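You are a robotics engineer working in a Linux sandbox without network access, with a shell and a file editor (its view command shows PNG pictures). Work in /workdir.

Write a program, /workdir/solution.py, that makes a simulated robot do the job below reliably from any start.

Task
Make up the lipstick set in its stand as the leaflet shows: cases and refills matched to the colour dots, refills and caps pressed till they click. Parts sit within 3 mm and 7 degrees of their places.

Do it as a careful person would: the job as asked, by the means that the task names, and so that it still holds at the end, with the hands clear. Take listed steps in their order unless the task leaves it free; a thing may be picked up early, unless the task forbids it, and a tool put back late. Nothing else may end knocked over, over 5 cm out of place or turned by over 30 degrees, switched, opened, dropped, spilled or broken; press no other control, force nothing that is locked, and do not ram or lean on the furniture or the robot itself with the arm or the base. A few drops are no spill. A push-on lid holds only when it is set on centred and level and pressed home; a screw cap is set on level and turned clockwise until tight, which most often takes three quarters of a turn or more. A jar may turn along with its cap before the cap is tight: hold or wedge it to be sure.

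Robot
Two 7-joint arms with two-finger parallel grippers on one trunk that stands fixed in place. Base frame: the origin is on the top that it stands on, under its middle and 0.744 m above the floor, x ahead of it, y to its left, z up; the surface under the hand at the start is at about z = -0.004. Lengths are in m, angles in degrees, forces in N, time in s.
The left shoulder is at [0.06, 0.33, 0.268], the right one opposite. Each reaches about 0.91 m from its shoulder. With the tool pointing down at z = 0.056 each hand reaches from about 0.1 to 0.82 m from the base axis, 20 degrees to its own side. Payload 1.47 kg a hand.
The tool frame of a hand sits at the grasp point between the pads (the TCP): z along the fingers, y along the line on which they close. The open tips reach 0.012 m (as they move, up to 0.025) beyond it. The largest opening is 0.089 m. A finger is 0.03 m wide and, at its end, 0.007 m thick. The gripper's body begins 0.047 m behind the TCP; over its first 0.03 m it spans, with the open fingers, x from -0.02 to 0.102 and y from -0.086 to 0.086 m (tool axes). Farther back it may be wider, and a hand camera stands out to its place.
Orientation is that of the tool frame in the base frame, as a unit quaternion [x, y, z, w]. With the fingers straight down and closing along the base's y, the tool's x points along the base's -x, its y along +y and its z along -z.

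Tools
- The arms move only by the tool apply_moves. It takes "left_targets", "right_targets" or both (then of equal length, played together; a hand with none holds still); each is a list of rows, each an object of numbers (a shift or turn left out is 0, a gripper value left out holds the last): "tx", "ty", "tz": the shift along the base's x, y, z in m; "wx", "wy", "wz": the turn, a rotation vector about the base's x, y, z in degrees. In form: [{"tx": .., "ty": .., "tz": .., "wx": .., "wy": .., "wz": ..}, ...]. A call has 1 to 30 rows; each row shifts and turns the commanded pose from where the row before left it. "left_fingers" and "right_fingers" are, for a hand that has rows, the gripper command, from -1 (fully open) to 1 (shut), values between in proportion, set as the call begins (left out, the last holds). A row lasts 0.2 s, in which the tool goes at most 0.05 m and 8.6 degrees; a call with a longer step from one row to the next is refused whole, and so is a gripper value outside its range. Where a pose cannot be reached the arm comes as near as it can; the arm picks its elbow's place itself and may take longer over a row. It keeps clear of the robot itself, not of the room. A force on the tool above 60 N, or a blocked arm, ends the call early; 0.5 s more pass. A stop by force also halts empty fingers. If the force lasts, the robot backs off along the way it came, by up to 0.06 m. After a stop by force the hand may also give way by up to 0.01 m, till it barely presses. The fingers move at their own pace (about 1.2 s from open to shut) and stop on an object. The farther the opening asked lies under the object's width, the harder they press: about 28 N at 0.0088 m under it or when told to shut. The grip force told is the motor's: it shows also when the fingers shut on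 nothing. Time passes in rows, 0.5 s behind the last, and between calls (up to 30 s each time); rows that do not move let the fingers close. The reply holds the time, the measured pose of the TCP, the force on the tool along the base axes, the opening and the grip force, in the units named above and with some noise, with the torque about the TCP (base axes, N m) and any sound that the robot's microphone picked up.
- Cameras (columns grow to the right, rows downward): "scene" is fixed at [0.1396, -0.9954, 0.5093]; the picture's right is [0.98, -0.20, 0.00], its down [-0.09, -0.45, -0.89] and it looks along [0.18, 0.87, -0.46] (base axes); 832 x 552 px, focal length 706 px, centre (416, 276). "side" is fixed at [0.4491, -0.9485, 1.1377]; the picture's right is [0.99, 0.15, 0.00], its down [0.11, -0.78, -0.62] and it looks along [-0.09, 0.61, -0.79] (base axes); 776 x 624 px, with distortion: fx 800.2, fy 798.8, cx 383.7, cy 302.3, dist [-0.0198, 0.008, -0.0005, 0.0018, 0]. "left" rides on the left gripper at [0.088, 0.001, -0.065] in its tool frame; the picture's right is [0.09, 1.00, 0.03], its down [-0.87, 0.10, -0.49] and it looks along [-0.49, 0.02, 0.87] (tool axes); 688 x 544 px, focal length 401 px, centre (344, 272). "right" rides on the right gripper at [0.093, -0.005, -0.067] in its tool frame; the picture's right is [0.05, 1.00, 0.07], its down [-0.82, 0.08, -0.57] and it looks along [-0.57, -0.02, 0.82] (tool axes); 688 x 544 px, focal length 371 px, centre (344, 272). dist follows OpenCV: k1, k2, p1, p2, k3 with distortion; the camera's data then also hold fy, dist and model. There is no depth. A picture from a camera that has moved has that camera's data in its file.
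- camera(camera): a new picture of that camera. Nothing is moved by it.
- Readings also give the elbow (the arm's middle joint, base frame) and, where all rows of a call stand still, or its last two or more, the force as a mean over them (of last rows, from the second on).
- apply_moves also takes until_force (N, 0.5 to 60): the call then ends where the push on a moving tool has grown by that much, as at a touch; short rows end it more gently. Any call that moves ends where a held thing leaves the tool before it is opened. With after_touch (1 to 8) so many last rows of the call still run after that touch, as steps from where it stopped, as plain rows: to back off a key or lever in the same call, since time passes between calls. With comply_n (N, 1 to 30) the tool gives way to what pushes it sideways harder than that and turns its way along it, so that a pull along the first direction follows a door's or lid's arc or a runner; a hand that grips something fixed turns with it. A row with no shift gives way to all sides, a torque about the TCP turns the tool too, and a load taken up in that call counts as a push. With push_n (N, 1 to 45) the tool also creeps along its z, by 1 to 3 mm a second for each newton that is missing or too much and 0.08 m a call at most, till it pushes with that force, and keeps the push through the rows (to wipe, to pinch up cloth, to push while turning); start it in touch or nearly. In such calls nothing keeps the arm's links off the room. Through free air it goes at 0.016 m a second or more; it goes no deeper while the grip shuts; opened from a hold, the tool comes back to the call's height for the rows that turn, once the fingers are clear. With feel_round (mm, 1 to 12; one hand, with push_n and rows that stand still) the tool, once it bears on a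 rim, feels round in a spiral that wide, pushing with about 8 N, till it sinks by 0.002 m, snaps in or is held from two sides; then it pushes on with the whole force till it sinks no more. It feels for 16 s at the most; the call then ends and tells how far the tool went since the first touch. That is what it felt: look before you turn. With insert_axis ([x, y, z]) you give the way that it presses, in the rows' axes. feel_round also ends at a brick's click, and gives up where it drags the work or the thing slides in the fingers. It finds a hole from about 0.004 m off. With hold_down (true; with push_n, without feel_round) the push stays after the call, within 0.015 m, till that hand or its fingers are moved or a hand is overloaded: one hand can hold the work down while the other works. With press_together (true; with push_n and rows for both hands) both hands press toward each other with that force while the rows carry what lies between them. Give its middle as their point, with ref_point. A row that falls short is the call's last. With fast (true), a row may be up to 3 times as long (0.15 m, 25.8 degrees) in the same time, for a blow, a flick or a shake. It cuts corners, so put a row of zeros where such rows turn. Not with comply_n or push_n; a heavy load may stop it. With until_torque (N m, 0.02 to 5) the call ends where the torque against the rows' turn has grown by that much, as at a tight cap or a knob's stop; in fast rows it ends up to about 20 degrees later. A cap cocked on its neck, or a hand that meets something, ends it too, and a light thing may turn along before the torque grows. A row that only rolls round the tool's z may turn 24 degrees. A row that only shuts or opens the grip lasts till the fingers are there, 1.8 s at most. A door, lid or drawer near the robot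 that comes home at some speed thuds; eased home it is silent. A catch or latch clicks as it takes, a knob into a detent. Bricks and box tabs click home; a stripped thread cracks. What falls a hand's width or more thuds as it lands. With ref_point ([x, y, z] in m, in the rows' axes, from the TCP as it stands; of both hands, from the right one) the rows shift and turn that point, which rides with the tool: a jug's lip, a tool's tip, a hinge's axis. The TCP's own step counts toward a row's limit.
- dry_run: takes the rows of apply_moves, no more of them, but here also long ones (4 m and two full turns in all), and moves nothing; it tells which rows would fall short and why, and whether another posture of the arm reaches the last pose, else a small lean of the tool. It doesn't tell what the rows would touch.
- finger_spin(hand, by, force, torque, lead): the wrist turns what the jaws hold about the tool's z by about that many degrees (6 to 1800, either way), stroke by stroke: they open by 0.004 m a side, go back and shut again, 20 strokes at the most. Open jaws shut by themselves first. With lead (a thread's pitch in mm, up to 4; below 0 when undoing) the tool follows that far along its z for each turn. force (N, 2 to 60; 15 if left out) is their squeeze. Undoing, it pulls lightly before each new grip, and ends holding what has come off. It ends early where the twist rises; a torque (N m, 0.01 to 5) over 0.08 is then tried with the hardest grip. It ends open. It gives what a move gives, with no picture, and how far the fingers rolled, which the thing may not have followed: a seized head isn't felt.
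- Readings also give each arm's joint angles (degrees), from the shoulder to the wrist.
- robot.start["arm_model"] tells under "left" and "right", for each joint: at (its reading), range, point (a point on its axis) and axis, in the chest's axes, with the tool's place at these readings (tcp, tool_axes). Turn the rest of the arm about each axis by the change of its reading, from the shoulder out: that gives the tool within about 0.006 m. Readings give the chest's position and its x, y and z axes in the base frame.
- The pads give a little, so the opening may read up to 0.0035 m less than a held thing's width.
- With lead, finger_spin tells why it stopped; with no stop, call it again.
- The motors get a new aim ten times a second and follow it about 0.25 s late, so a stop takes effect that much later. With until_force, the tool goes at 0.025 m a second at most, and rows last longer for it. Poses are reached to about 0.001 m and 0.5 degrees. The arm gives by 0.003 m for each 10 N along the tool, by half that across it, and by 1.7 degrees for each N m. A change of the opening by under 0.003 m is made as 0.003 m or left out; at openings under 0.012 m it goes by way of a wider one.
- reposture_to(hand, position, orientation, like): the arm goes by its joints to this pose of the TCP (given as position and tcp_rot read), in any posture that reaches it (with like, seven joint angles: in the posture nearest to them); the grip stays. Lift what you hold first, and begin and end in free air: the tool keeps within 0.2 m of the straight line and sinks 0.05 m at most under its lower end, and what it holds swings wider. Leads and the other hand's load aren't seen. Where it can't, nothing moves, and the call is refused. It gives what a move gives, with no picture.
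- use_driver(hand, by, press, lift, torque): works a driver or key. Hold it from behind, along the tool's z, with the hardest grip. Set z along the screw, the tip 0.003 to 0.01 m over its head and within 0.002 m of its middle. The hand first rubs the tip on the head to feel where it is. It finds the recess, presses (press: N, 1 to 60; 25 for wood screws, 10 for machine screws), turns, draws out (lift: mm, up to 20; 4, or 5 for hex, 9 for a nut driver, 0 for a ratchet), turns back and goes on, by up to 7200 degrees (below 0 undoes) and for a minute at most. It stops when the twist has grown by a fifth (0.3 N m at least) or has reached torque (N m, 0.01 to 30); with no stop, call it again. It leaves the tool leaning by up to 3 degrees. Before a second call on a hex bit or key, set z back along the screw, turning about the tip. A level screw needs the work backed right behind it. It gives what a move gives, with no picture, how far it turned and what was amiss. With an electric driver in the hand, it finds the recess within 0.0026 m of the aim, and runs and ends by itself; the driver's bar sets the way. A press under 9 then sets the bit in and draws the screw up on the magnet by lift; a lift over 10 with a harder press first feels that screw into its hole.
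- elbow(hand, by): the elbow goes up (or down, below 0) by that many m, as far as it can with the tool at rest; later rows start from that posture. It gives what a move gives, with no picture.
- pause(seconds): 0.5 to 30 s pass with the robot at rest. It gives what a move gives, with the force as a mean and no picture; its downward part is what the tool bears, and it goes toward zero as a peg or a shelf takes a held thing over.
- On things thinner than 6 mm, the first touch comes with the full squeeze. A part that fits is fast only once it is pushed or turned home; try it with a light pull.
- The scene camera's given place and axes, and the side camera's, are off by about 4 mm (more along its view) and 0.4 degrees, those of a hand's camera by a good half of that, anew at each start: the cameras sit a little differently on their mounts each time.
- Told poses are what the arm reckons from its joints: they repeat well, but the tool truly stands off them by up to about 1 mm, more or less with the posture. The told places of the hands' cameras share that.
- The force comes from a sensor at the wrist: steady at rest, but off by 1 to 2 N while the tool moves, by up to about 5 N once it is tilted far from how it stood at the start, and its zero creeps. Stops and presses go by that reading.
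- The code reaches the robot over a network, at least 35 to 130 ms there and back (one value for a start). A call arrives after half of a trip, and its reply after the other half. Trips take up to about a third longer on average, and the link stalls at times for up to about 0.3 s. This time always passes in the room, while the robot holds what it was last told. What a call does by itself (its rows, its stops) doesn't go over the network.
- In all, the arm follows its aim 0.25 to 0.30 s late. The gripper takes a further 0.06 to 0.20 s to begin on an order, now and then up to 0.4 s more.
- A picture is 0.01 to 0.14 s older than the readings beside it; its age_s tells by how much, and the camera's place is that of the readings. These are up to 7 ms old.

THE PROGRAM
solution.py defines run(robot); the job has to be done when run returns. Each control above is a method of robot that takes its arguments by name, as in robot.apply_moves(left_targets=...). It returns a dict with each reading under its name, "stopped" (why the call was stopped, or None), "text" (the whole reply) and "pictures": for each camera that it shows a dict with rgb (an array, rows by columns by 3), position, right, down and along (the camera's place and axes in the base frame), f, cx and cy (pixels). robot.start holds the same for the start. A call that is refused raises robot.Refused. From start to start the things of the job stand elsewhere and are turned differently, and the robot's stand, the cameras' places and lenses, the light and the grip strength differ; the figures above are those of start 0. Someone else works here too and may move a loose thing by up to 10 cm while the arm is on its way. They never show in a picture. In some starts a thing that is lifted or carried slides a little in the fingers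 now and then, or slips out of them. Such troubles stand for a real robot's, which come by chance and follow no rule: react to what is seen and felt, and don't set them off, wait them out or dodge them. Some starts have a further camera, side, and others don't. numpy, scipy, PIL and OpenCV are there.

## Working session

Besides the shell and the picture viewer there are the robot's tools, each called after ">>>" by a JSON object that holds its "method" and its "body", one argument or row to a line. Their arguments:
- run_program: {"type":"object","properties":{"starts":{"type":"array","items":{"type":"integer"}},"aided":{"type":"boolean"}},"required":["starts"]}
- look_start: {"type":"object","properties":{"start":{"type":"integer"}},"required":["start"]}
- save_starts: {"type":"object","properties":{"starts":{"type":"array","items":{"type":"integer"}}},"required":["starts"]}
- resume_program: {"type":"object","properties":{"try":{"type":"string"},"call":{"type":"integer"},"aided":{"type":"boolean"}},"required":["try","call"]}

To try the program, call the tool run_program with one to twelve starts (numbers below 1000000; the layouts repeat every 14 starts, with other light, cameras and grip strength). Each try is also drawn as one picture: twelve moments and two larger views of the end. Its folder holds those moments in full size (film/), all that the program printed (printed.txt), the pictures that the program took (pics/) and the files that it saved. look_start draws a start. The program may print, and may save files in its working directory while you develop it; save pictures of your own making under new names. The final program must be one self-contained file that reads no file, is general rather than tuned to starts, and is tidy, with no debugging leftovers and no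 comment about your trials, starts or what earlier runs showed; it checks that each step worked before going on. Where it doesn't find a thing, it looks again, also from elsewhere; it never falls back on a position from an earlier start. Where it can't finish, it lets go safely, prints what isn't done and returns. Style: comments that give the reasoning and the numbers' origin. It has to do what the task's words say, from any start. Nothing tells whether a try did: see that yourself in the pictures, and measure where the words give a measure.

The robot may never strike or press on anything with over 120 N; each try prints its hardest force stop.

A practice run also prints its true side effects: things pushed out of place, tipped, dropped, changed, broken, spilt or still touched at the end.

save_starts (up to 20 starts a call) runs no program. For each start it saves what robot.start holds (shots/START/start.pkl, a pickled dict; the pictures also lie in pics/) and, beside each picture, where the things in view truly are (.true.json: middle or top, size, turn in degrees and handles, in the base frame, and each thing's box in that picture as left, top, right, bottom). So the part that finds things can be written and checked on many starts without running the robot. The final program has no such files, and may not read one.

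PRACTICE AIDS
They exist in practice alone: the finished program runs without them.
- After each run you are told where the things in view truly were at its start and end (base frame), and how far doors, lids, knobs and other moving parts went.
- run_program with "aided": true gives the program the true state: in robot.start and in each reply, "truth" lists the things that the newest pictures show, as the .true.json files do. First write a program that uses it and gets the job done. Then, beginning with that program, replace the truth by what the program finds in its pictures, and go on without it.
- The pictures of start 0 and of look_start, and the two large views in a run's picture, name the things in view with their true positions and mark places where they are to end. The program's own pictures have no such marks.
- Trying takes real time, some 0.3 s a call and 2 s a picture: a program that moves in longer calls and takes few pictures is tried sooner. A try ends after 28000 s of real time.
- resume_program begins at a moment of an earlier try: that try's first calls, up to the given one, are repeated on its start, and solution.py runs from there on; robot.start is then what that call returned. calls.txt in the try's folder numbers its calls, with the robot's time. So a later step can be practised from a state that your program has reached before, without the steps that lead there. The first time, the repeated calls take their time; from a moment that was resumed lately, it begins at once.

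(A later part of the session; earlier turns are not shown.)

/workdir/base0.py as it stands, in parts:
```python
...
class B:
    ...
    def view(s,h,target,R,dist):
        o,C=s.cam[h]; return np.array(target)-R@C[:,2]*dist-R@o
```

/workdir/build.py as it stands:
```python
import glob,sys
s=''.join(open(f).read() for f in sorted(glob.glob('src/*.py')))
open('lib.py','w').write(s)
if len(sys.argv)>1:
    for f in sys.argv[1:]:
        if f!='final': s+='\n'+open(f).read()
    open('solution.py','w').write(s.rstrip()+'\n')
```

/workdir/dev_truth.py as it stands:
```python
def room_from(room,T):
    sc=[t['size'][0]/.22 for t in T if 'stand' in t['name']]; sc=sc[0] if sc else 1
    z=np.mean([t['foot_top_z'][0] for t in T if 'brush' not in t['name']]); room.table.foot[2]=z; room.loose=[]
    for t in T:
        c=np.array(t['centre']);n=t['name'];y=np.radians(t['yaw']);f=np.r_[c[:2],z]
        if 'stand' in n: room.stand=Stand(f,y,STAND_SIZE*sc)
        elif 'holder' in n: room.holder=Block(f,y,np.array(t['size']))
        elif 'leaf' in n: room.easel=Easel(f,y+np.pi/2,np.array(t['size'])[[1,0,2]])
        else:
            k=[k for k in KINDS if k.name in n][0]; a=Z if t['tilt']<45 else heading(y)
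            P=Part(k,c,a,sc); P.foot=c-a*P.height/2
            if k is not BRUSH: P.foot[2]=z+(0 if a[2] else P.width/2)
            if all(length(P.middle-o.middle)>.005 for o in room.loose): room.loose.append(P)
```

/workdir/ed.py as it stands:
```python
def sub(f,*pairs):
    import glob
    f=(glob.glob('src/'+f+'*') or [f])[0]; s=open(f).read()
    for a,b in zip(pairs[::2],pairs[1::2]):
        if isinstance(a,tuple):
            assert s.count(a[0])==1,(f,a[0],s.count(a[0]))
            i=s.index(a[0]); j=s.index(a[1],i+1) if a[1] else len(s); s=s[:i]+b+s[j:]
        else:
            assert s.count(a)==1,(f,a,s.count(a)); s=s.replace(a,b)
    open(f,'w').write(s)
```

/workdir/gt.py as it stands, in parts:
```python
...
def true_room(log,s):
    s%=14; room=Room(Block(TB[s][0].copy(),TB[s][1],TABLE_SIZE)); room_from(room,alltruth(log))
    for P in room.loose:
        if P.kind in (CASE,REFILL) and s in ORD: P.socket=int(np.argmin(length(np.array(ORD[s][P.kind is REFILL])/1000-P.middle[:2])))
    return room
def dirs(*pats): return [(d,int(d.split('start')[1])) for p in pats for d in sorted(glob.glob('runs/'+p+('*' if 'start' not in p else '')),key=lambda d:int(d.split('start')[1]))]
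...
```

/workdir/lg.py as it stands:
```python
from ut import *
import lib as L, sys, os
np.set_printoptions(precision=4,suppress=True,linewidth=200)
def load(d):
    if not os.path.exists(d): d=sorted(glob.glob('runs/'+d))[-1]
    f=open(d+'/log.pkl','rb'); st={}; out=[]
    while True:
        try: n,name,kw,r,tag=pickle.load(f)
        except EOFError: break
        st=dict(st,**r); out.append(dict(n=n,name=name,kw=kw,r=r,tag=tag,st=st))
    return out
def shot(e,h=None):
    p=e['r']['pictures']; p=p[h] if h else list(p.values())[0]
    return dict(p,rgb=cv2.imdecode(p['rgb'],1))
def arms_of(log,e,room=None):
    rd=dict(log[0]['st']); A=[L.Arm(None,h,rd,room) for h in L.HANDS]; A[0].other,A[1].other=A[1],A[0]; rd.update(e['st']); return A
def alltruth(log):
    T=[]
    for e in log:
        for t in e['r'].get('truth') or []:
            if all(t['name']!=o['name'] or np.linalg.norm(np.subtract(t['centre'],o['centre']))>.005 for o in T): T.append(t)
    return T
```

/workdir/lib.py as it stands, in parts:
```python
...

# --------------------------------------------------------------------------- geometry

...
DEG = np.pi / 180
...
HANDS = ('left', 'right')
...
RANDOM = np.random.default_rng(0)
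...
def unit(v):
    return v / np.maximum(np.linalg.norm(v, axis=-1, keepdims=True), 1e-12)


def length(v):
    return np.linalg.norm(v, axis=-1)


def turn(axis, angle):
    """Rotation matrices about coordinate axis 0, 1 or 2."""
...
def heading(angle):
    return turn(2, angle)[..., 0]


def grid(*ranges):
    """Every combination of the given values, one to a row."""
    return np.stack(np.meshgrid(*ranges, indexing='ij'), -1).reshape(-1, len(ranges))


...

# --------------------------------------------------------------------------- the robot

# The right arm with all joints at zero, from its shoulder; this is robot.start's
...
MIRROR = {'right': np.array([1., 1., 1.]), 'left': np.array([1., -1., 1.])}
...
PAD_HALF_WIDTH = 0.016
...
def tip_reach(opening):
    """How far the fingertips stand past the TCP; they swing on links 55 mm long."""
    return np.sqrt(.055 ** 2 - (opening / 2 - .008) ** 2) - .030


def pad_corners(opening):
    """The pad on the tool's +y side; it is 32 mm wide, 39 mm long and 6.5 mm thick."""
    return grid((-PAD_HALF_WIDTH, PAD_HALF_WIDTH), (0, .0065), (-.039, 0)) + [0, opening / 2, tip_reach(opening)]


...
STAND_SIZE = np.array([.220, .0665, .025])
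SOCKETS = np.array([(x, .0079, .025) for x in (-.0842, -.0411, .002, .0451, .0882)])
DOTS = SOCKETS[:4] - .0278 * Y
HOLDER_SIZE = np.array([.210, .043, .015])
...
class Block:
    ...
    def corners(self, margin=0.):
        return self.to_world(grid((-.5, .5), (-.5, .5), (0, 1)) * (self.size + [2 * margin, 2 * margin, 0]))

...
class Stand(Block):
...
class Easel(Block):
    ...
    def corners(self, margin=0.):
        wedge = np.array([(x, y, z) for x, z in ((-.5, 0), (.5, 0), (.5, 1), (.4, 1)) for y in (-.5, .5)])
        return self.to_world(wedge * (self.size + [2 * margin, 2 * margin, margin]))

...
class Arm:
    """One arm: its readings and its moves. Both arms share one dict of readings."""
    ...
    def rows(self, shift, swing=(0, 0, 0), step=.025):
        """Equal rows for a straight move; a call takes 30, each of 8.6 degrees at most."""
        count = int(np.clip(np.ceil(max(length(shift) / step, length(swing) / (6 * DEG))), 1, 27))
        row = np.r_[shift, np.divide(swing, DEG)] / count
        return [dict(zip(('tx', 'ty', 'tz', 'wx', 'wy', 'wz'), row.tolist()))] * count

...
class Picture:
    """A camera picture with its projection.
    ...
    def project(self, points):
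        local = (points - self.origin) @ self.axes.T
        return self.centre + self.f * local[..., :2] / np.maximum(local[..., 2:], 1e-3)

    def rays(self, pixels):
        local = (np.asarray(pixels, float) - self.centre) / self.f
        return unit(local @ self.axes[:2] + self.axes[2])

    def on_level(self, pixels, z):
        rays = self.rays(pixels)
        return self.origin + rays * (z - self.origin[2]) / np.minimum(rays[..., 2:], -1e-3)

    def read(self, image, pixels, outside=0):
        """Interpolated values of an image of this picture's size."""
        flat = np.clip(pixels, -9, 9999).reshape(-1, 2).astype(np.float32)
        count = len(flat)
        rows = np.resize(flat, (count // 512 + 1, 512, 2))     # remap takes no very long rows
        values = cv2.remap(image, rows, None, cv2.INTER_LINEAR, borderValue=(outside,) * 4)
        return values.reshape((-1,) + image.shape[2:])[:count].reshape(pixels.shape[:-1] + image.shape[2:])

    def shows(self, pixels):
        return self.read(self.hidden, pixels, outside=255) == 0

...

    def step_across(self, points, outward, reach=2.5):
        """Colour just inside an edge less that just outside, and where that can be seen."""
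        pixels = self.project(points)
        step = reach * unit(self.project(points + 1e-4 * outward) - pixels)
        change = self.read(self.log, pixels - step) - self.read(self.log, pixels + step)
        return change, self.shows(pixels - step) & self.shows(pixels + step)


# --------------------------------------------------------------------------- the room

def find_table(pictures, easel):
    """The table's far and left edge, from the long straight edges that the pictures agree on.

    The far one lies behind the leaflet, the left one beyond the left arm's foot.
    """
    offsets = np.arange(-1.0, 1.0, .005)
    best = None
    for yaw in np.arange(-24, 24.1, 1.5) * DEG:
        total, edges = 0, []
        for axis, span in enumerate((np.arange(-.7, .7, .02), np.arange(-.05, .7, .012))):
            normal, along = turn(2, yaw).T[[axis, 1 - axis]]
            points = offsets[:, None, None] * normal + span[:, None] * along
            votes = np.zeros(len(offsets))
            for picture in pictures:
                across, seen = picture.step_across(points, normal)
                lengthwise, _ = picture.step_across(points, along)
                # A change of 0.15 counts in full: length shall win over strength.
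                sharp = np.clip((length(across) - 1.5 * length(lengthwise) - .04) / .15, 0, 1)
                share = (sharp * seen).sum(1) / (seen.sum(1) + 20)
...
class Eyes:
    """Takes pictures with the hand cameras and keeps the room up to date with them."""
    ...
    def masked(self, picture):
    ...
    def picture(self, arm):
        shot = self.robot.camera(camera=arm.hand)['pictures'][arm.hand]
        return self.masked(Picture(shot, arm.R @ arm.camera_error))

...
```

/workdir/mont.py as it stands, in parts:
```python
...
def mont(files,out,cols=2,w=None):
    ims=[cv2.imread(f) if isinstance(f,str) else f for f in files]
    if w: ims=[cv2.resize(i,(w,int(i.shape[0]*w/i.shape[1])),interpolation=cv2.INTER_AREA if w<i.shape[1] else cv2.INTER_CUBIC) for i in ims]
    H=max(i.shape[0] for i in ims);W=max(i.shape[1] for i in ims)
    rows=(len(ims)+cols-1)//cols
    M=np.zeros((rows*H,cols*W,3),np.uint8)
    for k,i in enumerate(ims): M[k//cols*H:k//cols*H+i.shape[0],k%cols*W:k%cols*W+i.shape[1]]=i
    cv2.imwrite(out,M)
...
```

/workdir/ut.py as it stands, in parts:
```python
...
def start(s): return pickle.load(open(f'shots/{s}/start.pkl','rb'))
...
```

View /workdir/v/a.png

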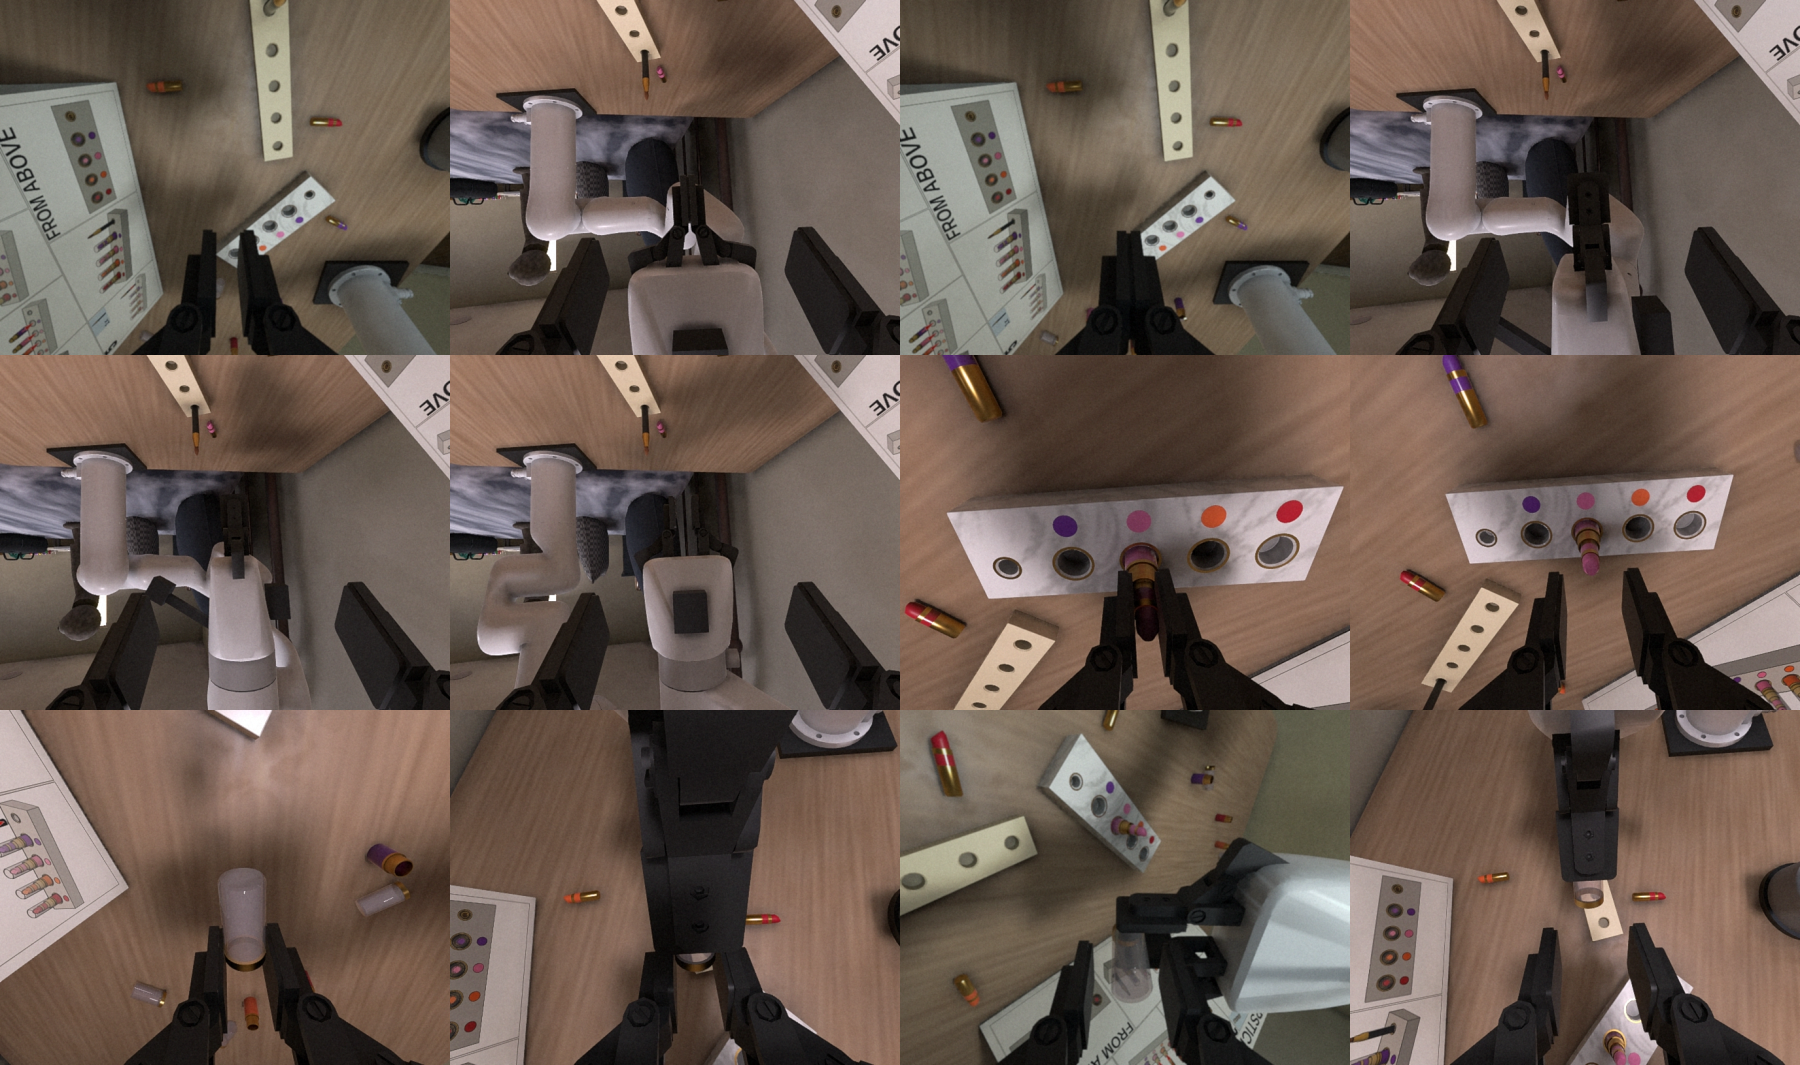

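```bash
cd /workdir && python - <<'E'
import ed
ed.sub('a_','''# --------------------------------------------------------------------------- the robot
''','''def climb(score, start, spread, rounds=14, count=160):
    """The values near 'start' that score best, and their score: each round draws round the best of the last."""
    middle, shape = np.array(start, float), np.diag(spread)
    for _ in range(rounds):
        draws = middle + RANDOM.normal(size=(count, len(shape))) @ shape
        best = draws[np.argsort(-score(draws))[:count // 8]]
        middle, shape = best.mean(0), (best - middle) / np.sqrt(len(best))
    return middle, score(middle[None])[0]


# --------------------------------------------------------------------------- the robot
''')
ed.sub('e_',('    def step_across','# ---------'),'''    def step_across(self, points, outward, reach=2.5):
        """Colour just inside an edge less that just outside, and where that can be seen."""
        pixels = self.project(points)
        step = reach * unit(self.project(points + 1e-4 * outward) - pixels)
        change = self.read(self.log, pixels - step) - self.read(self.log, pixels + step)
        return change, self.shows(pixels - step) & self.shows(pixels + step)


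def find_camera_error(picture, p, R, opening):
    """How far a hand camera sits from its told place, by where it sees its own black pads."""
    x, y, z = PAD_HALF_WIDTH, opening / 2, tip_reach(opening)
    # Edges (from, to, outward) that stand against the background, short of the rounded corners.
    edges = [((x - .003, y, z), (.003 - x, y, z), (0, -1, 1)), ((-x, y, z - .004), (-x, y, z - .034), (0, -1, 0)),
             ((x, y + .001, z), (x, y + .005, z), (0, 0, 1))]
    points = np.vstack([np.linspace(a, b, 16) * m for a, b, _ in edges for m in MIRROR.values()])
    outward = np.vstack([np.tile(out, (16, 1)) * m for _, _, out in edges for m in MIRROR.values()])

    def score(errors):
        change, _ = picture.step_across(p + (points - errors[:, None]) @ R.T, outward @ R.T, reach)
        return np.tanh(-change.mean(-1)).mean(-1)

    error = np.zeros(3)
    for reach in (12, 4, 1.5):
        error, _ = climb(score, error, np.full(3, .0003 * reach), rounds=6)
    return error


''')
E
python build.py && cat > t_cam.py <<'E'
from gt import *
import time
ims=[];E={h:[] for h in HANDS}
for s in sorted(int(d) for d in os.listdir('shots')):
    st=start(s); row=[]
    for h in HANDS:
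        a=Arm(None,h,st,None); pic=Picture(st['pictures'][h]); t=time.time()
        e=find_camera_error(pic,a.p,a.R,a.opening); e2=find_camera_error(pic,a.p,a.R,a.opening); E[h].append(e); row+=[(e*1000).round(1),round(length(e-e2)*1000,2)]
        if s<6:
            im=cv2.resize(gam(pic.rgb[:,:,::-1]),None,fx=2,fy=2,interpolation=cv2.INTER_CUBIC)
            for sd in(1,-1):
                u=pic.project(a.p+(pad_corners(a.opening)*[1,sd,1]-e)@a.R.T)*2+.5
                for i,j in((0,1),(1,5),(5,7),(7,6),(4,5)): cv2.line(im,tuple((u[i]*16).astype(int)),tuple((u[j]*16).astype(int)),(0,255,0),1,cv2.LINE_AA,4)
            ims.append(im[560:1088,200:1200])
    print(s,*row)
for h in HANDS: print(h,np.mean(E[h],0)*1000,np.std(E[h],0)*1000)
mont(ims[:4],'v/a.png',2); print(time.time()-t)
E
python t_cam.py
```

```text
0 [-1.4  2.7 -0.1] 0.22 [-1.3  0.2  1. ] 2.26
1 [0.1 0.8 0.6] 1.33 [ 0.2 -0.5  0.9] 0.0
2 [-2.1  0.3  0.5] 0.04 [ 0.8 -0.3 -1.1] 0.07
3 [-0.9  0.   2. ] 0.02 [ 2.1 -3.4  0.8] 0.06
4 [-0.8  4.1 -1.8] 0.02 [ 2.5  0.1 -3.2] 0.03
5 [-1.1  2.2  2.2] 1.81 [-0.2 -0.5  0.9] 0.01
6 [1.1 2.2 0.4] 2.22 [ 3.9 -3.  -3.9] 0.01
7 [-2.9  2.2  4. ] 0.02 [-4.1  0.1  5. ] 1.64
8 [ 6.6  3.7 -7.7] 0.01 [ 2.3 -1.7 -0.8] 1.78
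9 [-1.6  2.7  2.7] 0.07 [-0.7 -0.1  0.2] 0.25
10 [ 0.1 -0.1  2.4] 1.42 [ 1.9 -4.1 -1.9] 0.02
11 [-1.3  1.6  0.4] 0.04 [ 3.  -0.4  2.6] 0.01
12 [-3.2  0.4  4.1] 0.12 [-0.3 -2.  -0.8] 0.02
13 [ 0.6 -2.9 -1.8] 0.17 [ 1.7 -0.9 -0.7] 0.02
14 [-0.3  1.7  0.3] 0.01 [0.3 0.5 0.2] 0.0
15 [ 1.4 -0.2  0.4] 0.0 [-0.4  0.6  4.6] 0.07
16 [-0.6  0.2  0.4] 0.0 [-2.3  2.7 -1. ] 0.01
17 [-1.3 -0.2 -2. ] 0.0 [ 1.3 -1.   1.6] 3.84
18 [1.2 3.8 2.4] 1.5 [ 2.1 -0.6 -0.4] 0.02
19 [-1.1  1.8 -2.4] 2.34 [-1.  -2.5 -1.2] 0.07
20 [-3.8  0.4  1.9] 2.05 [-0.8  0.5  2.9] 1.23
21 [-1.2  1.9  2.1] 0.03 [ 3.6 -0.1 -1.4] 0.11
22 [ 1.5  0.6 -2.1] 0.01 [-0.1 -2.3  0.5] 0.31
23 [-1.8 -0.6  0.6] 0.03 [-0.3  1.6  0.7] 0.0
24 [-4.5 -0.6  1.6] 1.44 [-0.9 -1.7 -0.8] 0.06
25 [-3.7 -0.5  8.1] 0.1 [ 0.1  0.4 -2. ] 0.01
26 [ 0.5 -2.   0.3] 0.05 [-0.5 -0.   1.4] 0.01
27 [-1.6 -0.3 -1.9] 1.26 [-1.2 -3.9  2.5] 0.04
28 [0.5 3.5 2.3] 0.02 [ 2.8 -0.9 -3.1] 5.68
37 [-1.7 -0.9  0.8] 0.01 [-0.6  0.2  2.5] 0.01
42 [-3.5  2.2 -1.5] 1.56 [2.4 1.1 0.6] 9.18
51 [-1.9 -0.7 -1.6] 0.01 [2.2 0.  0.4] 0.01
65 [0.5 0.7 2.3] 0.01 [ 4.  -3.6 -5.8] 0.11
79 [-2.5  3.1  1.9] 1.73 [-0.1 -1.4  3.7] 1.54
left [-0.9008  0.9977  0.6287] [2.024  1.6783 2.5884]
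right [ 0.6514 -0.7894  0.1565] [1.8494 1.5687 2.3107]
0.15593576431274414
```

View /workdir/v/a.png

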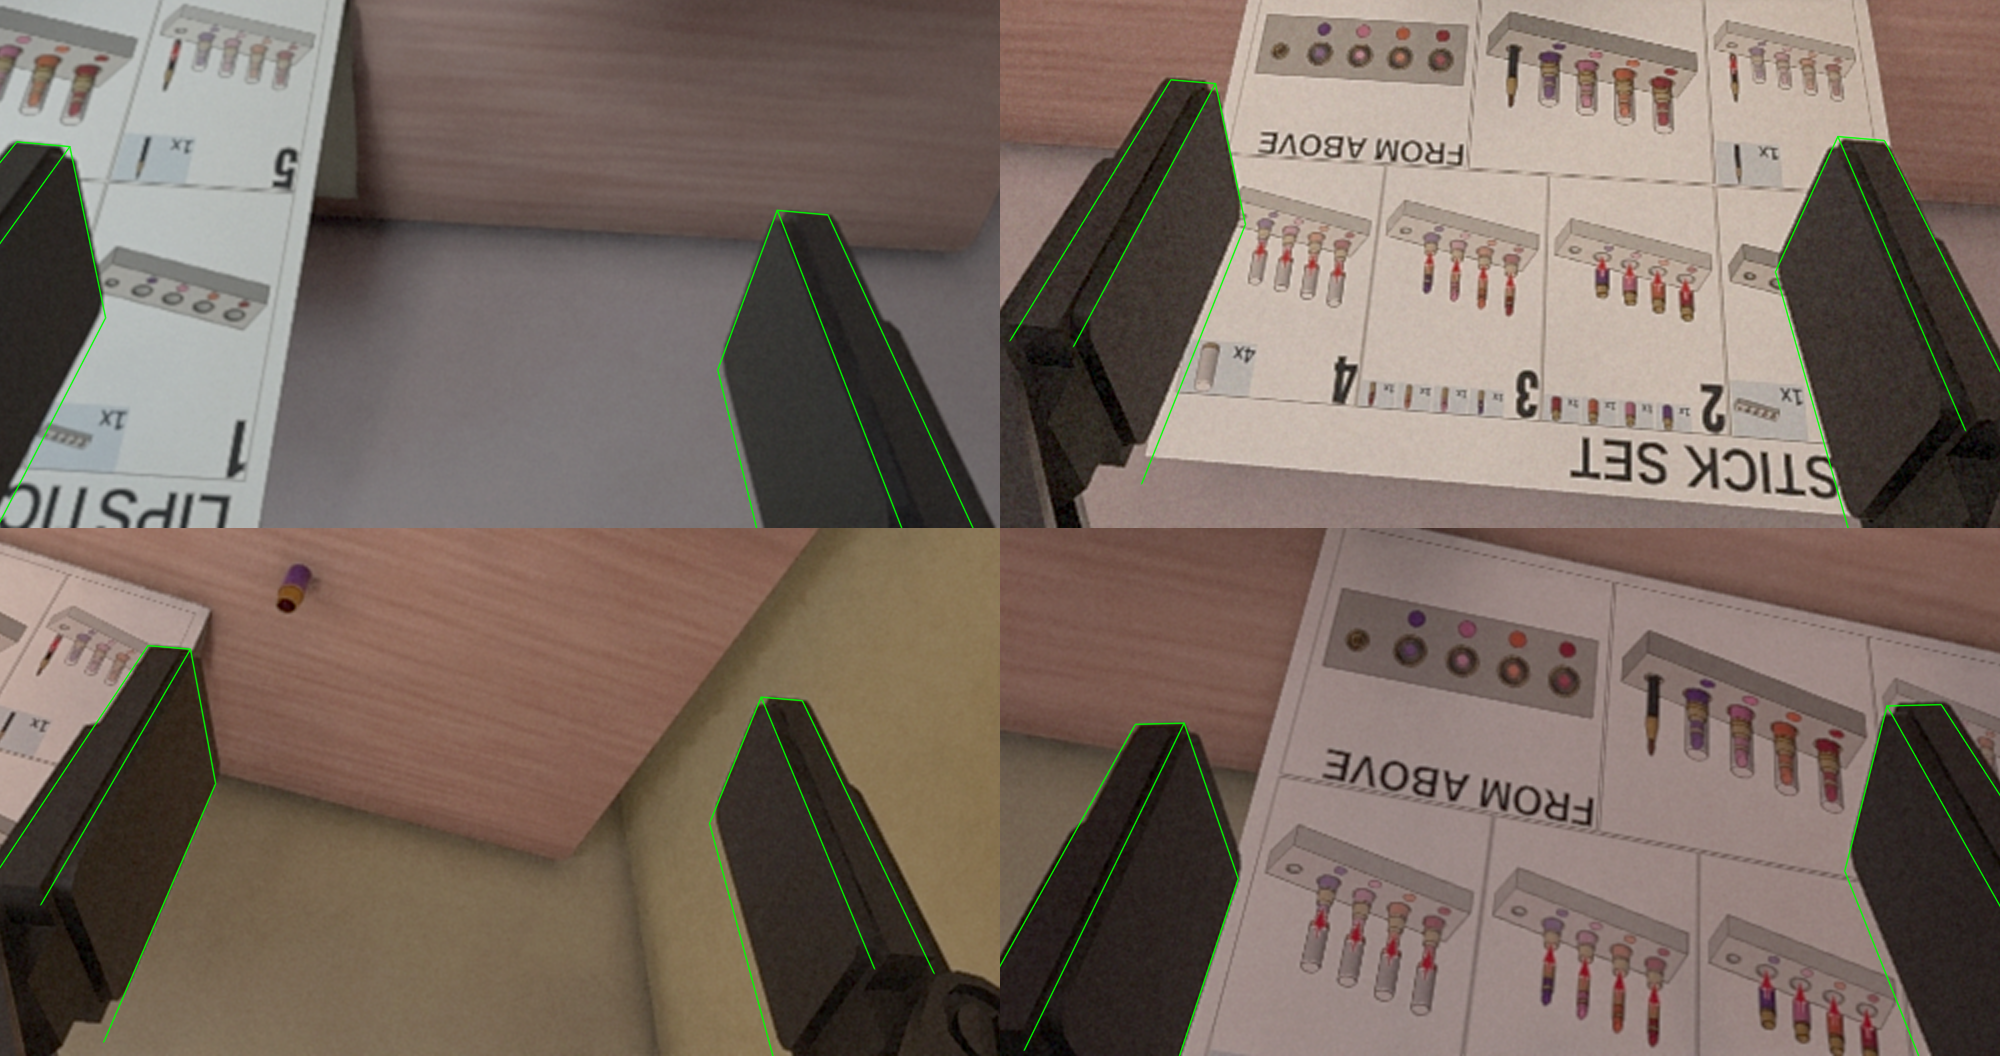

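```bash
cd /workdir && cat > t_cam2.py <<'E'
from gt import *
from scipy.optimize import least_squares
def edges(w):
    x,y,z=.016,w/2,tip_reach(w)
    return [((x-.004,y,z),(.004-x,y,z),(0,-1,0)),((-x,y,z-.004),(-x,y,z-.030),(0,-1,0)),((x,y+.002,z),(x,y+.005,z),(0,0,1)),((x,y+.0065,z-.003),(x,y+.0065,z-.011),(0,1,0))]
D=[]
for s in sorted(int(d) for d in os.listdir('shots')):
    st=start(s)
    for h in HANDS:
        a=Arm(None,h,st,None); pic=Picture(st['pictures'][h]); e=find_camera_error(pic,a.p,a.R,a.opening)
        g=cv2.GaussianBlur(pic.rgb.mean(2),(0,0),.8); obs=[]
        for k,(A,B,o) in enumerate(edges(a.opening)):
            for j,m in enumerate(MIRROR.values()):
                P=np.linspace(A,B,14)*m; u=pic.project(a.p+(P-e)@a.R.T); t=unit(u[-1]-u[0]); n=np.array([-t[1],t[0]])
                if n@(pic.project(a.p+(P[0]-e+1e-4*np.array(o)*m)@a.R.T)-u[0])<0: n=-n
                r=np.arange(-9,9,.1); q=u[:,None]+r[:,None]*n
                d=pic.read(g,q+n)-pic.read(g,q-n); off=r[d.argmax(1)]; ok=pic.shows(u+10*n)&pic.shows(u-10*n)&(d.max(1)>5)
                if ok.sum()<8: continue
                i=np.arange(14); c=least_squares(lambda c:(c[0]+c[1]*(i-6.5)-off)[ok],[np.median(off[ok]),0],loss='cauchy',f_scale=.3).x
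                for ii in (i[ok][0],i[ok][-1]): obs.append((k,j,*(u[ii]+n*(c[0]+c[1]*(ii-6.5)))))
        obs=np.array(obs); D.append(dict(s=s,h=h,w=a.opening,o=a.camera_place,rays=pic.rays(obs[:,2:])@a.R,k=obs[:,0].astype(int),j=obs[:,1].astype(int),f=pic.f,ax=a.camera_axes))
pickle.dump(D,open('pads.pkl','wb'))
print([d['w'] for d in D][:10]); print(np.std([d['o'] for d in D],0))
def res1(d,e,G):
    E=np.array(edges(.0888)); A=E[:,0]+G[:,:1]*E[:,2]; B=E[:,1]+G[:,1:]*E[:,2]; m=np.array(list(MIRROR.values()))[d['j']]
    n=unit(np.cross(A[d['k']]*m-d['o']-e[:3],B[d['k']]*m-d['o']-e[:3]))*m[:,1:2]
    return (Rotation.from_rotvec(e[3:]).apply(d['rays'])*n).sum(1)*d['f']
def res(v):
    G=v[:8].reshape(4,2)/1000; e=v[8:].reshape(-1,6)
    return np.concatenate([res1(d,x*[.002,.002,.002,.004,.004,.004],G)/.25 for d,x in zip(D,e)]+[v[8:]])
from scipy.sparse import lil_matrix
n=8+6*len(D); S=lil_matrix((len(res(np.zeros(n))),n)); i=0
for k,d in enumerate(D): S[i:i+len(d['k']),:8]=1; S[i:i+len(d['k']),8+6*k:14+6*k]=1; i+=len(d['k'])
for k in range(n-8): S[i+k,8+k]=1
r=least_squares(res,np.zeros(n),jac_sparsity=S,loss='soft_l1',f_scale=2,max_nfev=60)
G=r.x[:8].reshape(4,2); e=r.x[8:].reshape(-1,6)*[2,2,2,.23,.23,.23]; print(G)
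for h in (0,1): print(e[h::2].mean(0),e[h::2].std(0)); print(' cam axes',np.std([d['ax']@x[:3] for d,x in zip(D[h::2],e[h::2])],0))
for d,x in list(zip(D,e))[:14]: print(d['s'],d['h'],x.round(1),res1(d,x*[.001,.001,.001,DEG,DEG,DEG],G/1000).round(1))
E
python t_cam2.py
```

```text
[0.0888, 0.0888, 0.0888, 0.0888, 0.0887, 0.0887, 0.0887, 0.0887, 0.0889, 0.0889]
[0.0034 0.0037 0.0018]
[[-0.2193 -0.2956]
 [-0.8006 -0.7934]
 [-1.3058 -1.2871]
 [ 0.5542  0.569 ]]
[-0.852   0.9005 -0.6893 -0.0668 -0.0347 -0.0031] [1.8967 1.5848 2.3578 0.1416 0.1217 0.1757]
 cam axes [1.5786 1.465  2.6894]
[ 0.6338 -0.687  -1.1819  0.0427  0.0062  0.0403] [1.7388 1.363  2.1869 0.1126 0.0793 0.1586]
 cam axes [1.2885 1.2653 2.5296]
0 left [-1.7  2.6 -1.2 -0.1  0.  -0. ] [ 0.2 -0.  -0.   0.1 -0.   0.1 -0.3 -0.3 -0.1  0.2  0.2 -0.  -0.1 -0.2  0.2  0.2]
0 right [-1.7  0.2 -0.3  0.1  0.1 -0.3] [ 0.1 -0.   0.2 -0.2 -0.1 -0.   0.1  0.1  0.5 -0.3  0.1 -0.2  0.2 -0.2  0.1 -0.2]
1 left [ 0.5 -0.1 -1.1 -0.  -0.1 -0. ] [-0.   0.1  0.2 -0.1 -0.1  0.1  0.   0.   0.1 -0.1 -0.3  0.3 -0.  -0.1 -0.1  0. ]
1 right [ 0.6 -1.  -1.  -0.  -0.   0.2] [-0.1  0.1 -0.  -0.  -0.1 -0.1  0.2  0.  -0.2  0.1 -0.  -0.   0.1  0.2 -0.  -0.1]
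2 left [-1.3  0.6 -1.4 -0.2 -0.1 -0.1] [ 0.1  0.1  0.2 -0.1 -0.   0.   0.2  0.2 -0.2  0.4 -0.1  0.2  0.  -0.1 -5.   0.1]
2 right [ 0.7 -0.3 -2.8  0.1  0.1  0.1] [-0.  -0.  -0.3  0.1  0.2 -0.4  0.5 -0.2 -0.2  0.3  0.1 -0.4  0.3 -0.1  0.1 -0.1]
3 left [-1.2 -0.8  1.  -0.4 -0.   0.1] [-0.1  0.3  0.2 -0.1 -0.1 -0.  -0.1 -0.1  0.3 -0.3  0.3 -0.1 -0.1 -0.   0.1 -0. ]
3 right [ 1.6 -3.  -0.5  0.1  0.1  0.1] [-0.1 -0.2 -0.1  0.1 -0.2 -0.2 -0.2  0.1 -0.1 -0.  -0.1 -0.1  0.6  0.2 -0.1  0.1]
4 left [-1.2  4.  -2.2 -0.1 -0.2  0.1] [ 0.1 -0.  -0.1  0.2  0.1  0.2 -0.4  0.3  0.3 -0.2 -0.1 -0.2  0.   0. ]
4 right [ 3.1 -0.4 -4.7  0.  -0.2  0.1] [ 0.2 -0.   0.   0.4 -0.1 -0.1 -0.2  0.3  0.1  0.1  0.1  0.   0.1  0.1 -0.2 -0.2]
5 left [-0.6  3.   0.4 -0.  -0.1  0.1] [ 0.2 -0.  -0.1  0.2  0.2  0.3 -0.1 -0.2 -0.3  0.2  0.4 -0.1 -0.4 -0.2  0.2  0.1]
5 right [-0.3 -0.8 -0.5 -0.2  0.   0.3] [ 0.  -0.   0.1  0.1  0.  -0.  -0.1 -0.   0.1 -0.1 -0.1  0.3  0.2 -0.1 -0.1 -0. ]
6 left [ 1.5  1.7 -1.3 -0.1 -0.1  0.1] [ 0.2 -0.3  0.2  0.1  0.3  0.4  0.1 -0.   0.3 -0.4  0.  -0.1 -7.5  0.1]
6 right [ 4.6 -3.1 -5.2  0.  -0.1 -0.1] [ 0.1  0.2  0.5 -0.2 -0.1  0.   0.2  0.5  0.2  0.  -0.   0.   0.  -0.1 -0.4 -0.3]
```

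```bash
cd /workdir && python - <<'E'
import ed
ed.sub('a_','(opening / 2 - .008) ** 2','(opening / 2 - .009) ** 2')
ed.sub('e_',('def find_camera_error','# ---------'),'''def find_camera_error(picture, p, R, opening):
    """How far a hand camera sits from its told place, by where it sees its own black pads."""
    x, y, z = .0149, opening / 2 + .0003, tip_reach(opening)
    # Edges (from, to, outward) that stand against the background, short of the rounded corners.
    edges = [((.012, y, z), (-.012, y, z), -Y), ((-x, y, z - .004), (-x, y, z - .030), -Y),
             ((x, y + .002, z), (x, y + .005, z), Z), ((x, y + .0074, z - .003), (x, y + .0074, z - .011), Y)]
    points = np.vstack([np.linspace(a, b, 12) * m for a, b, _ in edges for m in MIRROR.values()])
    outward = np.vstack([np.tile(out, (12, 1)) * m for _, _, out in edges for m in MIRROR.values()])
    along = np.vstack([np.tile(np.subtract(b, a), (12, 1)) * m for a, b, _ in edges for m in MIRROR.values()])
    square = unit(np.cross(along, points - (picture.origin - p) @ R))
    square *= np.sign((square * outward).sum(1, keepdims=True))

    def score(errors):
        world = p + (points - errors[:, None]) @ R.T
        return sum(np.tanh(-picture.step_across(world, square @ R.T, reach)[0].mean(-1)).mean(-1)
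                   for reach in (1, 2, 4, 8, 16))

    return climb(score, np.zeros(3), np.full(3, .003))[0]


''')
E
python build.py && python t_cam.py | tail -22; python - <<'E'
from gt import *
log=load('017_start4')
for e in log:
    if e['name'] in('camera','start'):
        h=e['kw'].get('camera','left'); a=arms_of(log,e)[h=='right']; s=e['r']['pictures'][h]
        if h=='left': print(h,(s['position']-a.p)@a.R*1000, np.array(s['along'])@a.R,s.get('age_s'))
E
```

```text
15 [1.2 0.2 0.4] 0.0 [0.6 0.  3.4] 0.0
16 [-0.2  0.8 -0.4] 0.0 [-1.7  2.  -2.4] 0.0
17 [-1.4 -0.6 -2. ] 0.01 [ 1.1 -0.7  1.7] 0.01
18 [1.6 4.6 1.8] 0.01 [ 1.8 -0.4 -0.3] 0.0
19 [ 0.3  2.2 -4.2] 0.01 [-0.5 -1.8 -2.2] 0.0
20 [-4.   0.1  1.9] 0.0 [-0.8  0.   2.5] 0.0
21 [-1.8  1.4  2.5] 0.0 [ 3.2 -0.2 -1.2] 0.01
22 [ 1.   0.8 -1.9] 0.0 [ 0.5 -1.6 -0.7] 0.0
23 [-2.1 -0.8  0.7] 0.01 [-0.6  2.1  0.9] 0.0
24 [-4.3 -0.2  1. ] 0.01 [-0.2 -1.1 -2. ] 0.0
25 [-3.5  0.   7.6] 0.0 [-0.1  0.9 -2.3] 0.0
26 [ 0.3 -2.5  0.2] 0.0 [-0.2 -0.7  0.6] 0.0
27 [-1.1  0.3 -2.8] 0.01 [-1.3 -3.5  2.5] 0.01
28 [0.3 3.2 2.5] 0.0 [-0.  -2.5 -0.3] 0.01
37 [-2.  -1.2  0.8] 0.0 [-0.9  0.6  2.6] 0.01
42 [-3.8  1.8 -1.4] 0.01 [ 3.1  0.6 -0.6] 0.0
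51 [-1.4  0.  -2.5] 0.01 [1.8 0.4 0.5] 0.0
65 [0.8 1.4 1.5] 0.0 [ 3.7 -3.7 -6.2] 0.02
79 [-1.9  2.5  0.7] 0.0 [-0.6 -1.3  4. ] 0.0
left [-1.0378  0.9306  0.4931] [1.6057 1.6127 2.262 ]
right [ 0.6222 -0.8197 -0.1099] [1.7679 1.4755 2.2897]
0.36450862884521484
left [ 93.6  -0.1 -69. ] [-0.4754 -0.0046  0.8798] 0.014
left [ 94.0568   0.1161 -68.8436] [-0.4773 -0.0043  0.8788] 0.021
left [ 93.678   -0.0733 -69.0005] [-0.4759 -0.0029  0.8795] 0.027
left [ 93.6094   0.2488 -69.2116] [-0.478  -0.0045  0.8784] 0.027
left [ 93.9299   0.1704 -69.4066] [-0.4777 -0.0028  0.8785] 0.015
left [ 93.3466   0.3176 -69.5811] [-0.4739 -0.0017  0.8806] 0.024
```

```bash
cd /workdir && cat > src/f1_stand.py <<'E'
# --------------------------------------------------------------------------- stand and holder

class Face:
    """The pale top of the stand or the holder: a rectangle with round spots (x, y, radius) in rows."""

    def __init__(self, build, size, spots):
        self.build, self.size, self.spots = build, size, np.array(spots)
        # Points on all edges, each with the direction from the dark side to the pale one.
        ring = heading(np.arange(12) * 30 * DEG)
        points = [(x, y, 0) + radius * ring for x, y, radius in spots]
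        paler = [ring] * len(spots)
        for side, along, count in ((X, Y, 6), (-X, Y, 6), (Y, X, 16), (-Y, X, 16)):
            points.append((side / 2 + np.linspace(-.44, .44, count)[:, None] * along) * size)
            paler.append(np.tile(-side, (count, 1)))
        self.points, self.paler = np.vstack(points), np.vstack(paler)

    def contrast(self, picture, poses, reach):
        """Per edge point, from -1 to 1, for poses (x, y, z of the top, turn, scale); and which are seen."""
        R = turn(2, -poses[:, 3])
        change, seen = picture.step_across(poses[:, None, :3] + poses[:, 4, None, None] * self.points @ R,
                                           self.paler @ R, reach)
        # Whatever its colour, a spot or the table is darker than the top in green or in blue.
        step = -np.minimum(change[..., 1], change[..., 2])
        return seen * step / (np.abs(step) + .2), seen

    def pose_of(self, block):
        return np.r_[block.foot + block.size[2] * Z, block.yaw, block.size[0] / self.size[0]]

    def agreement(self, picture, block):
        """The share of the edges in view that are really there, and the share that is in view."""
        contrast, seen = self.contrast(picture, self.pose_of(block)[None], 2)
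        return (contrast > .3).sum() / max(seen.sum(), 1), seen.mean()

    def fit(self, pictures, block, doubt=.003, free_scale=False):
        def score(poses):
            return sum(self.contrast(picture, poses, reach)[0].sum(1) for picture in pictures for reach in reaches)

        pose = self.pose_of(block)
        pixel = min(length(picture.origin - pose[:3]) / picture.f for picture in pictures)
        for spread, reaches in ((doubt, (2.5, doubt / pixel + 2)), (.001, (1.2,))):
            pose, _ = climb(score, pose, spread * np.array([1, 1, 1.5, 10, 8 * free_scale]), count=120)
        return self.build(pose[:3] - self.size[2] * pose[4] * Z, pose[3], self.size * pose[4])

    def find(self, picture, level, scale):
        """The block, if most of it is in the picture: any two spots a pitch apart suggest poses."""
        top, step = level + self.size[2] * scale, .002
        span = np.arange(-.35, .35, step)
        cells = (grid(span, span, [0]) + picture.on_level(picture.centre, top)).reshape(len(span), -1, 3)
        pixels = picture.project(cells)
        shade = picture.read(picture.log, pixels).min(-1)
        dip = cv2.GaussianBlur(cv2.morphologyEx(shade, cv2.MORPH_BLACKHAT, np.ones((15, 15))), (0, 0), 2.5)
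        peaks = (dip == ndimage.maximum_filter(dip, 9)) & (dip > .1) & picture.shows(pixels)
        spots = cells[peaks][np.argsort(-dip[peaks])[:150]]
        pitch = (self.spots[1, 0] - self.spots[0, 0]) * scale
        poses = []
        for a, b in spots[np.argwhere(np.abs(cdist(spots, spots) / (2 * pitch) - 1) < .09)]:
            if length(spots - (a + b) / 2).min() < .005:
                yaw, size = np.arctan2(*(b - a)[1::-1]), scale * length(b - a) / (2 * pitch)
                poses += [np.r_[a - turn(2, yaw) @ (x, y, 0) * size, yaw, size] for x, y, _ in self.spots]
        if not poses:
            return None
        pose = poses[np.argmax(self.contrast(picture, np.array(poses), 4)[0].sum(1))]
        # What looks larger than the scale says is nearer.
        middle = picture.origin + (pose[:3] - picture.origin) * scale / pose[4]
        block = self.fit([picture], self.build(middle - self.size[2] * scale * Z, pose[3], self.size * scale))
        there, in_view = self.agreement(picture, block)
        return block if there > .85 and in_view > .65 and abs(block.foot[2] - level) < .035 else None


# On the stand the spots are the colour dots and the gold rims of the sockets.
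STAND_FACE = Face(Stand, STAND_SIZE, np.r_[np.c_[DOTS[:, :2], [.00715] * 4], np.c_[SOCKETS[:, :2], [.0135] * 4 + [.0092]]])
HOLDER_FACE = Face(Block, HOLDER_SIZE, [(x, 0, .007) for x in (-.084, -.042, 0, .042, .084)])


E
python build.py; cat >> gt.py <<'E'
def cam_errors(log):
    return {a.hand:find_camera_error(Picture(shot(log[0],a.hand)),a.p,a.R,a.opening) for a in arms_of(log,log[0])}
def pics(log,room,tags=None):
    if 'err' not in log[0]: log[0]['err']=cam_errors(log)
    for e in log:
        if e['name']=='camera' and (tags is None or e['tag'] in tags):
            A=arms_of(log,e,room); arm=A[e['kw']['camera']=='right']
            yield e,arm,Eyes(None,A,room).masked(Picture(shot(e),arm.R@log[0]['err'][arm.hand]))
E
cat > t_stand.py <<'E'
from gt import *
import time
def df(F,b,t):
    d=F.pose_of(b)-F.pose_of(t); d[3]=(d[3]+np.pi)%(2*np.pi)-np.pi if F is STAND_FACE else (d[3]+np.pi/2)%np.pi-np.pi/2
    return (d*[1e3,1e3,1e3,1/DEG,100]).round(1)
for d,s in dirs('014','017'):
    log=load(d); room=true_room(log,s); P=list(pics(log,room,('survey','stand'))); t=time.time(); out=[]
    for e,a,p in P[:6]:
        for F,tr,sc in((STAND_FACE,room.stand,1),(HOLDER_FACE,room.holder,room.stand.scale)):
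            b=F.find(p,0 if sc==1 else room.level,sc); v=F.agreement(p,tr)[1]
            if b or v>.65: out.append('SH'[F is HOLDER_FACE]+(f'{df(F,b,tr)[:4]} {F.agreement(p,b)[0]:.2f}' if b else f' MISS {v:.2f}'))
    print(s,round(time.time()-t,1),*out)
    for h in HANDS+(None,):
        Q=[p for e,a,p in P if e['tag']=='stand' and h in(None,a.hand)]
        b=STAND_FACE.fit(Q,Stand(room.stand.foot+[0,0,(1-1/room.stand.scale)*-.2],room.stand.yaw,STAND_SIZE),free_scale=True); print('    ',h,df(STAND_FACE,b,room.stand),end='')
    print('\n     single',*[df(STAND_FACE,STAND_FACE.fit([p],room.stand),room.stand)[:4] for p in Q])
E
python t_stand.py
```

```text
0 1.0 S[-0.5  1.8 -7.1  0.4] 1.00 H[ 0.2 -1.6 -0.4  0.2] 1.00 H[-0.2 -0.5 -0.4 -0.1] 0.97
     left [ 0.2  0.5 -1.4  0.3  0.5]     right [-0.4 -0.1 -1.3  0.1  0.1]     None [-0.1  0.3 -1.1  0.1  0.2]
     single [-0.2  0.9 -1.2  0.2] [ 0.7  0.2 -0.6  0.6] [-0.6 -0.  -1.4  0. ] [-0.5 -0.6 -0.1  0.1]
9 1.1 S[ 2.  -8.  10.9  0.8] 0.96 H[-0.8 -1.6 -0.   0.2] 0.97 S[-6.1 -1.1 12.   0.5] 1.00
     left [-0.3 -0.5 -2.3  0.3  0.2]     right [-1.2 -2.1 -2.4  0.5 -0.1]     None [-0.8 -1.4 -2.4  0.5  0. ]
     single [-0.2 -0.1 -1.7  0.3] [-0.5 -0.7 -2.3  0.3] [-1.  -1.8 -2.5  0.6] [-1.6 -2.3 -2.9  0.4]
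1 0.9 S[ -0.6   6.1 -13.8   0.5] 0.95 H[ 0.2 -0.9  0.5  0.3] 0.98 S[ -5.   -5.8 -12.   -0.4] 1.00 H[-0.5 -1.2 -0.4  0.3] 0.95
     left [-0.9 -1.5 -0.3 -0.2  0.4]     right [-0.7 -0.2 -2.4  0.2  1. ]     None [-0.8 -0.7 -1.7 -0.   0.8]
     single [-0.5 -1.   1.  -0.5] [-0.8 -1.6  0.3  0. ] [-0.3  0.4 -0.1 -0.1] [-0.9 -0.6 -0.4  0.4]
2 1.0 S[-0.2 -0.3 -5.7  0.4] 1.00 H[-0.4 -0.5  0.  -0.8] 0.99 H[-1.2  0.6 -4.6 -0.9] 0.99
     left [-0.8 -1.2 -1.1  0.4 -0.2]     right [ 0.1 -1.6 -2.2  0.3  0.1]     None [-0.4 -1.4 -1.3  0.3 -0.3]
     single [-0.7 -1.1 -1.1  0.3] [-0.7 -0.7 -1.9  0.4] [ 0.3 -1.5 -2.   0.1] [ 0.  -1.8 -1.9  0.3]
4 0.8 S[-1.6 -1.1 -6.6 -0.7] 0.95 S[-2.2  3.8 -4.9 -0.3] 1.00 H[-2.1  1.7 -0.8  0.3] 0.98
     left [ 0.9 -0.7 -1.7 -0.1  0.5]     right [-1.7 -0.9 -1.4 -0.4 -0. ]     None [-1.3 -0.9 -1.4 -0.7 -0.1]
     single [ 1.  -0.3 -0.6 -0.3] [ 0.7 -0.9 -1.4 -0.2] [-1.7 -0.9 -1.2 -0.4] [-1.6 -0.8 -1.6 -0.3]
6 0.9 S[0.2 2.6 4.  0.2] 1.00 H[ 0.8  0.3 -1.7  0.3] 0.98
     left [ 1.1 -0.  -1.9  0.3  0.2]     right [ 0.4  0.7 -0.9 -0.  -0. ]     None [ 0.6  0.4 -1.6  0.   0.2]
     single [ 1.1  0.1 -1.6  0.3] [ 1.5  0.2 -2.3  0.6] [ 0.2  0.8 -0.8 -0.1] [ 0.6  0.8 -1.1  0.1]
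7 1.0 S[-1.2 -2.7 -4.1  0.2] 1.00 H[-0.2 -1.3 -1.4 -0.2] 0.98 H[ 0.9 -0.6 -0.1 -0.8] 1.00 H MISS 0.76
     left [-0.7 -1.7 -1.4  0.2  0.1]     right [-0.1 -0.9 -2.2  0.1  0. ]     None [-0.4 -1.4 -1.7  0.2  0.1]
     single [-0.5 -1.6 -1.1  0.2] [-1.1 -1.6 -1.7  0.3] [-0.1 -0.8 -1.9  0.1] [-0.1 -0.8 -2.4  0.1]
8 0.9 S[ 1.   4.5  8.5 -0.1] 1.00 S[ 0.2 -7.2  7.5  0. ] 1.00 H[-0.3  0.4 -2.   0.3] 0.98 S[-6.8 -1.7  7.1  0.1] 1.00
     left [-0.5 -0.8 -1.2 -0.1  0.1]     right [-0.9  0.3 -2.4 -0.   0.3]     None [-0.8 -0.3 -1.9 -0.   0.3]
     single [-0.5 -0.7 -1.1 -0.1] [-0.5 -0.7 -0.6  0.4] [-1.2  0.3 -2.  -0.1] [-0.8 -0.3 -1.6  0.2]
10 1.3 S[-2.   4.6  7.5  0.2] 1.00 S[ 0.3 -5.7  9.9  0.5] 1.00 H[ 0.4  1.6 -1.1 -0.1] 0.96 H[-2.9  3.1 -5.4 -0.9] 0.97
     left [-0.7 -0.9 -2.4 -0.   0.9]     right [ 0.4  0.5 -1.1  0.4  0.2]     None [-0.1 -0.  -0.4  0.2 -0.2]
     single [-0.6 -0.5 -0.9 -0. ] [-0.2 -0.7 -0.7  0. ] [ 0.4  0.5 -0.8  0.2] [ 0.5  0.4 -0.7  0.8]
11 1.0 S[-0.2 -0.3  4.4 -0.1] 0.88 H[-0.4  1.1 -0.4 -0.6] 0.98 H[-1.8 -0.7 -1.  -0.4] 0.96
     left [-1.   0.6 -0.8 -0.8 -0. ]     right [-1.1  0.7 -2.8 -0.6  0.9]     None [-1.1  0.6 -2.  -0.7  0.6]
     single [-1.2  0.6 -0.9 -0.8] [-0.7  0.4 -0.9 -0.6] [-0.9  1.2 -1.1 -0.6] [-0.8  0.5 -1.2 -0.1]
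12 1.2 S[-3.   3.4 10.3  0. ] 1.00 H[-0.8  1.4 -4.  -0. ] 0.98 H[-0.7 -0.2  0.5  0.1] 0.99
     left [-0.2  1.3 -1.7  0.2  0.4]     right [-0.   0.4 -1.4  0.3  0.3]     None [-0.1  0.9 -1.6  0.3  0.3]
     single [ 0.   1.4 -0.9  0.1] [-0.3  1.2 -1.2  0.2] [ 0.1  0.6 -0.6  0.2] [-0.   0.4 -1.2  0.4]
13 1.0 S[-4.   2.7  6.7 -0.5] 1.00 H[-0.5 -1.1 -0.1 -0.1] 0.95 H[ 1.7  0.7 -0.3 -0.3] 0.99
     left [ 2.   0.6 -3.2 -0.2  1.3]     right [ 0.2  0.6 -2.  -0.2  0.3]     None [ 1.3  0.6 -2.5 -0.1  0.8]
     single [ 1.8  1.4 -0.8 -0.1] [ 2.1 -0.1 -0.6 -0.1] [-0.1  0.8 -1.  -0.3] [ 0.4  0.6 -1.6 -0.1]
```

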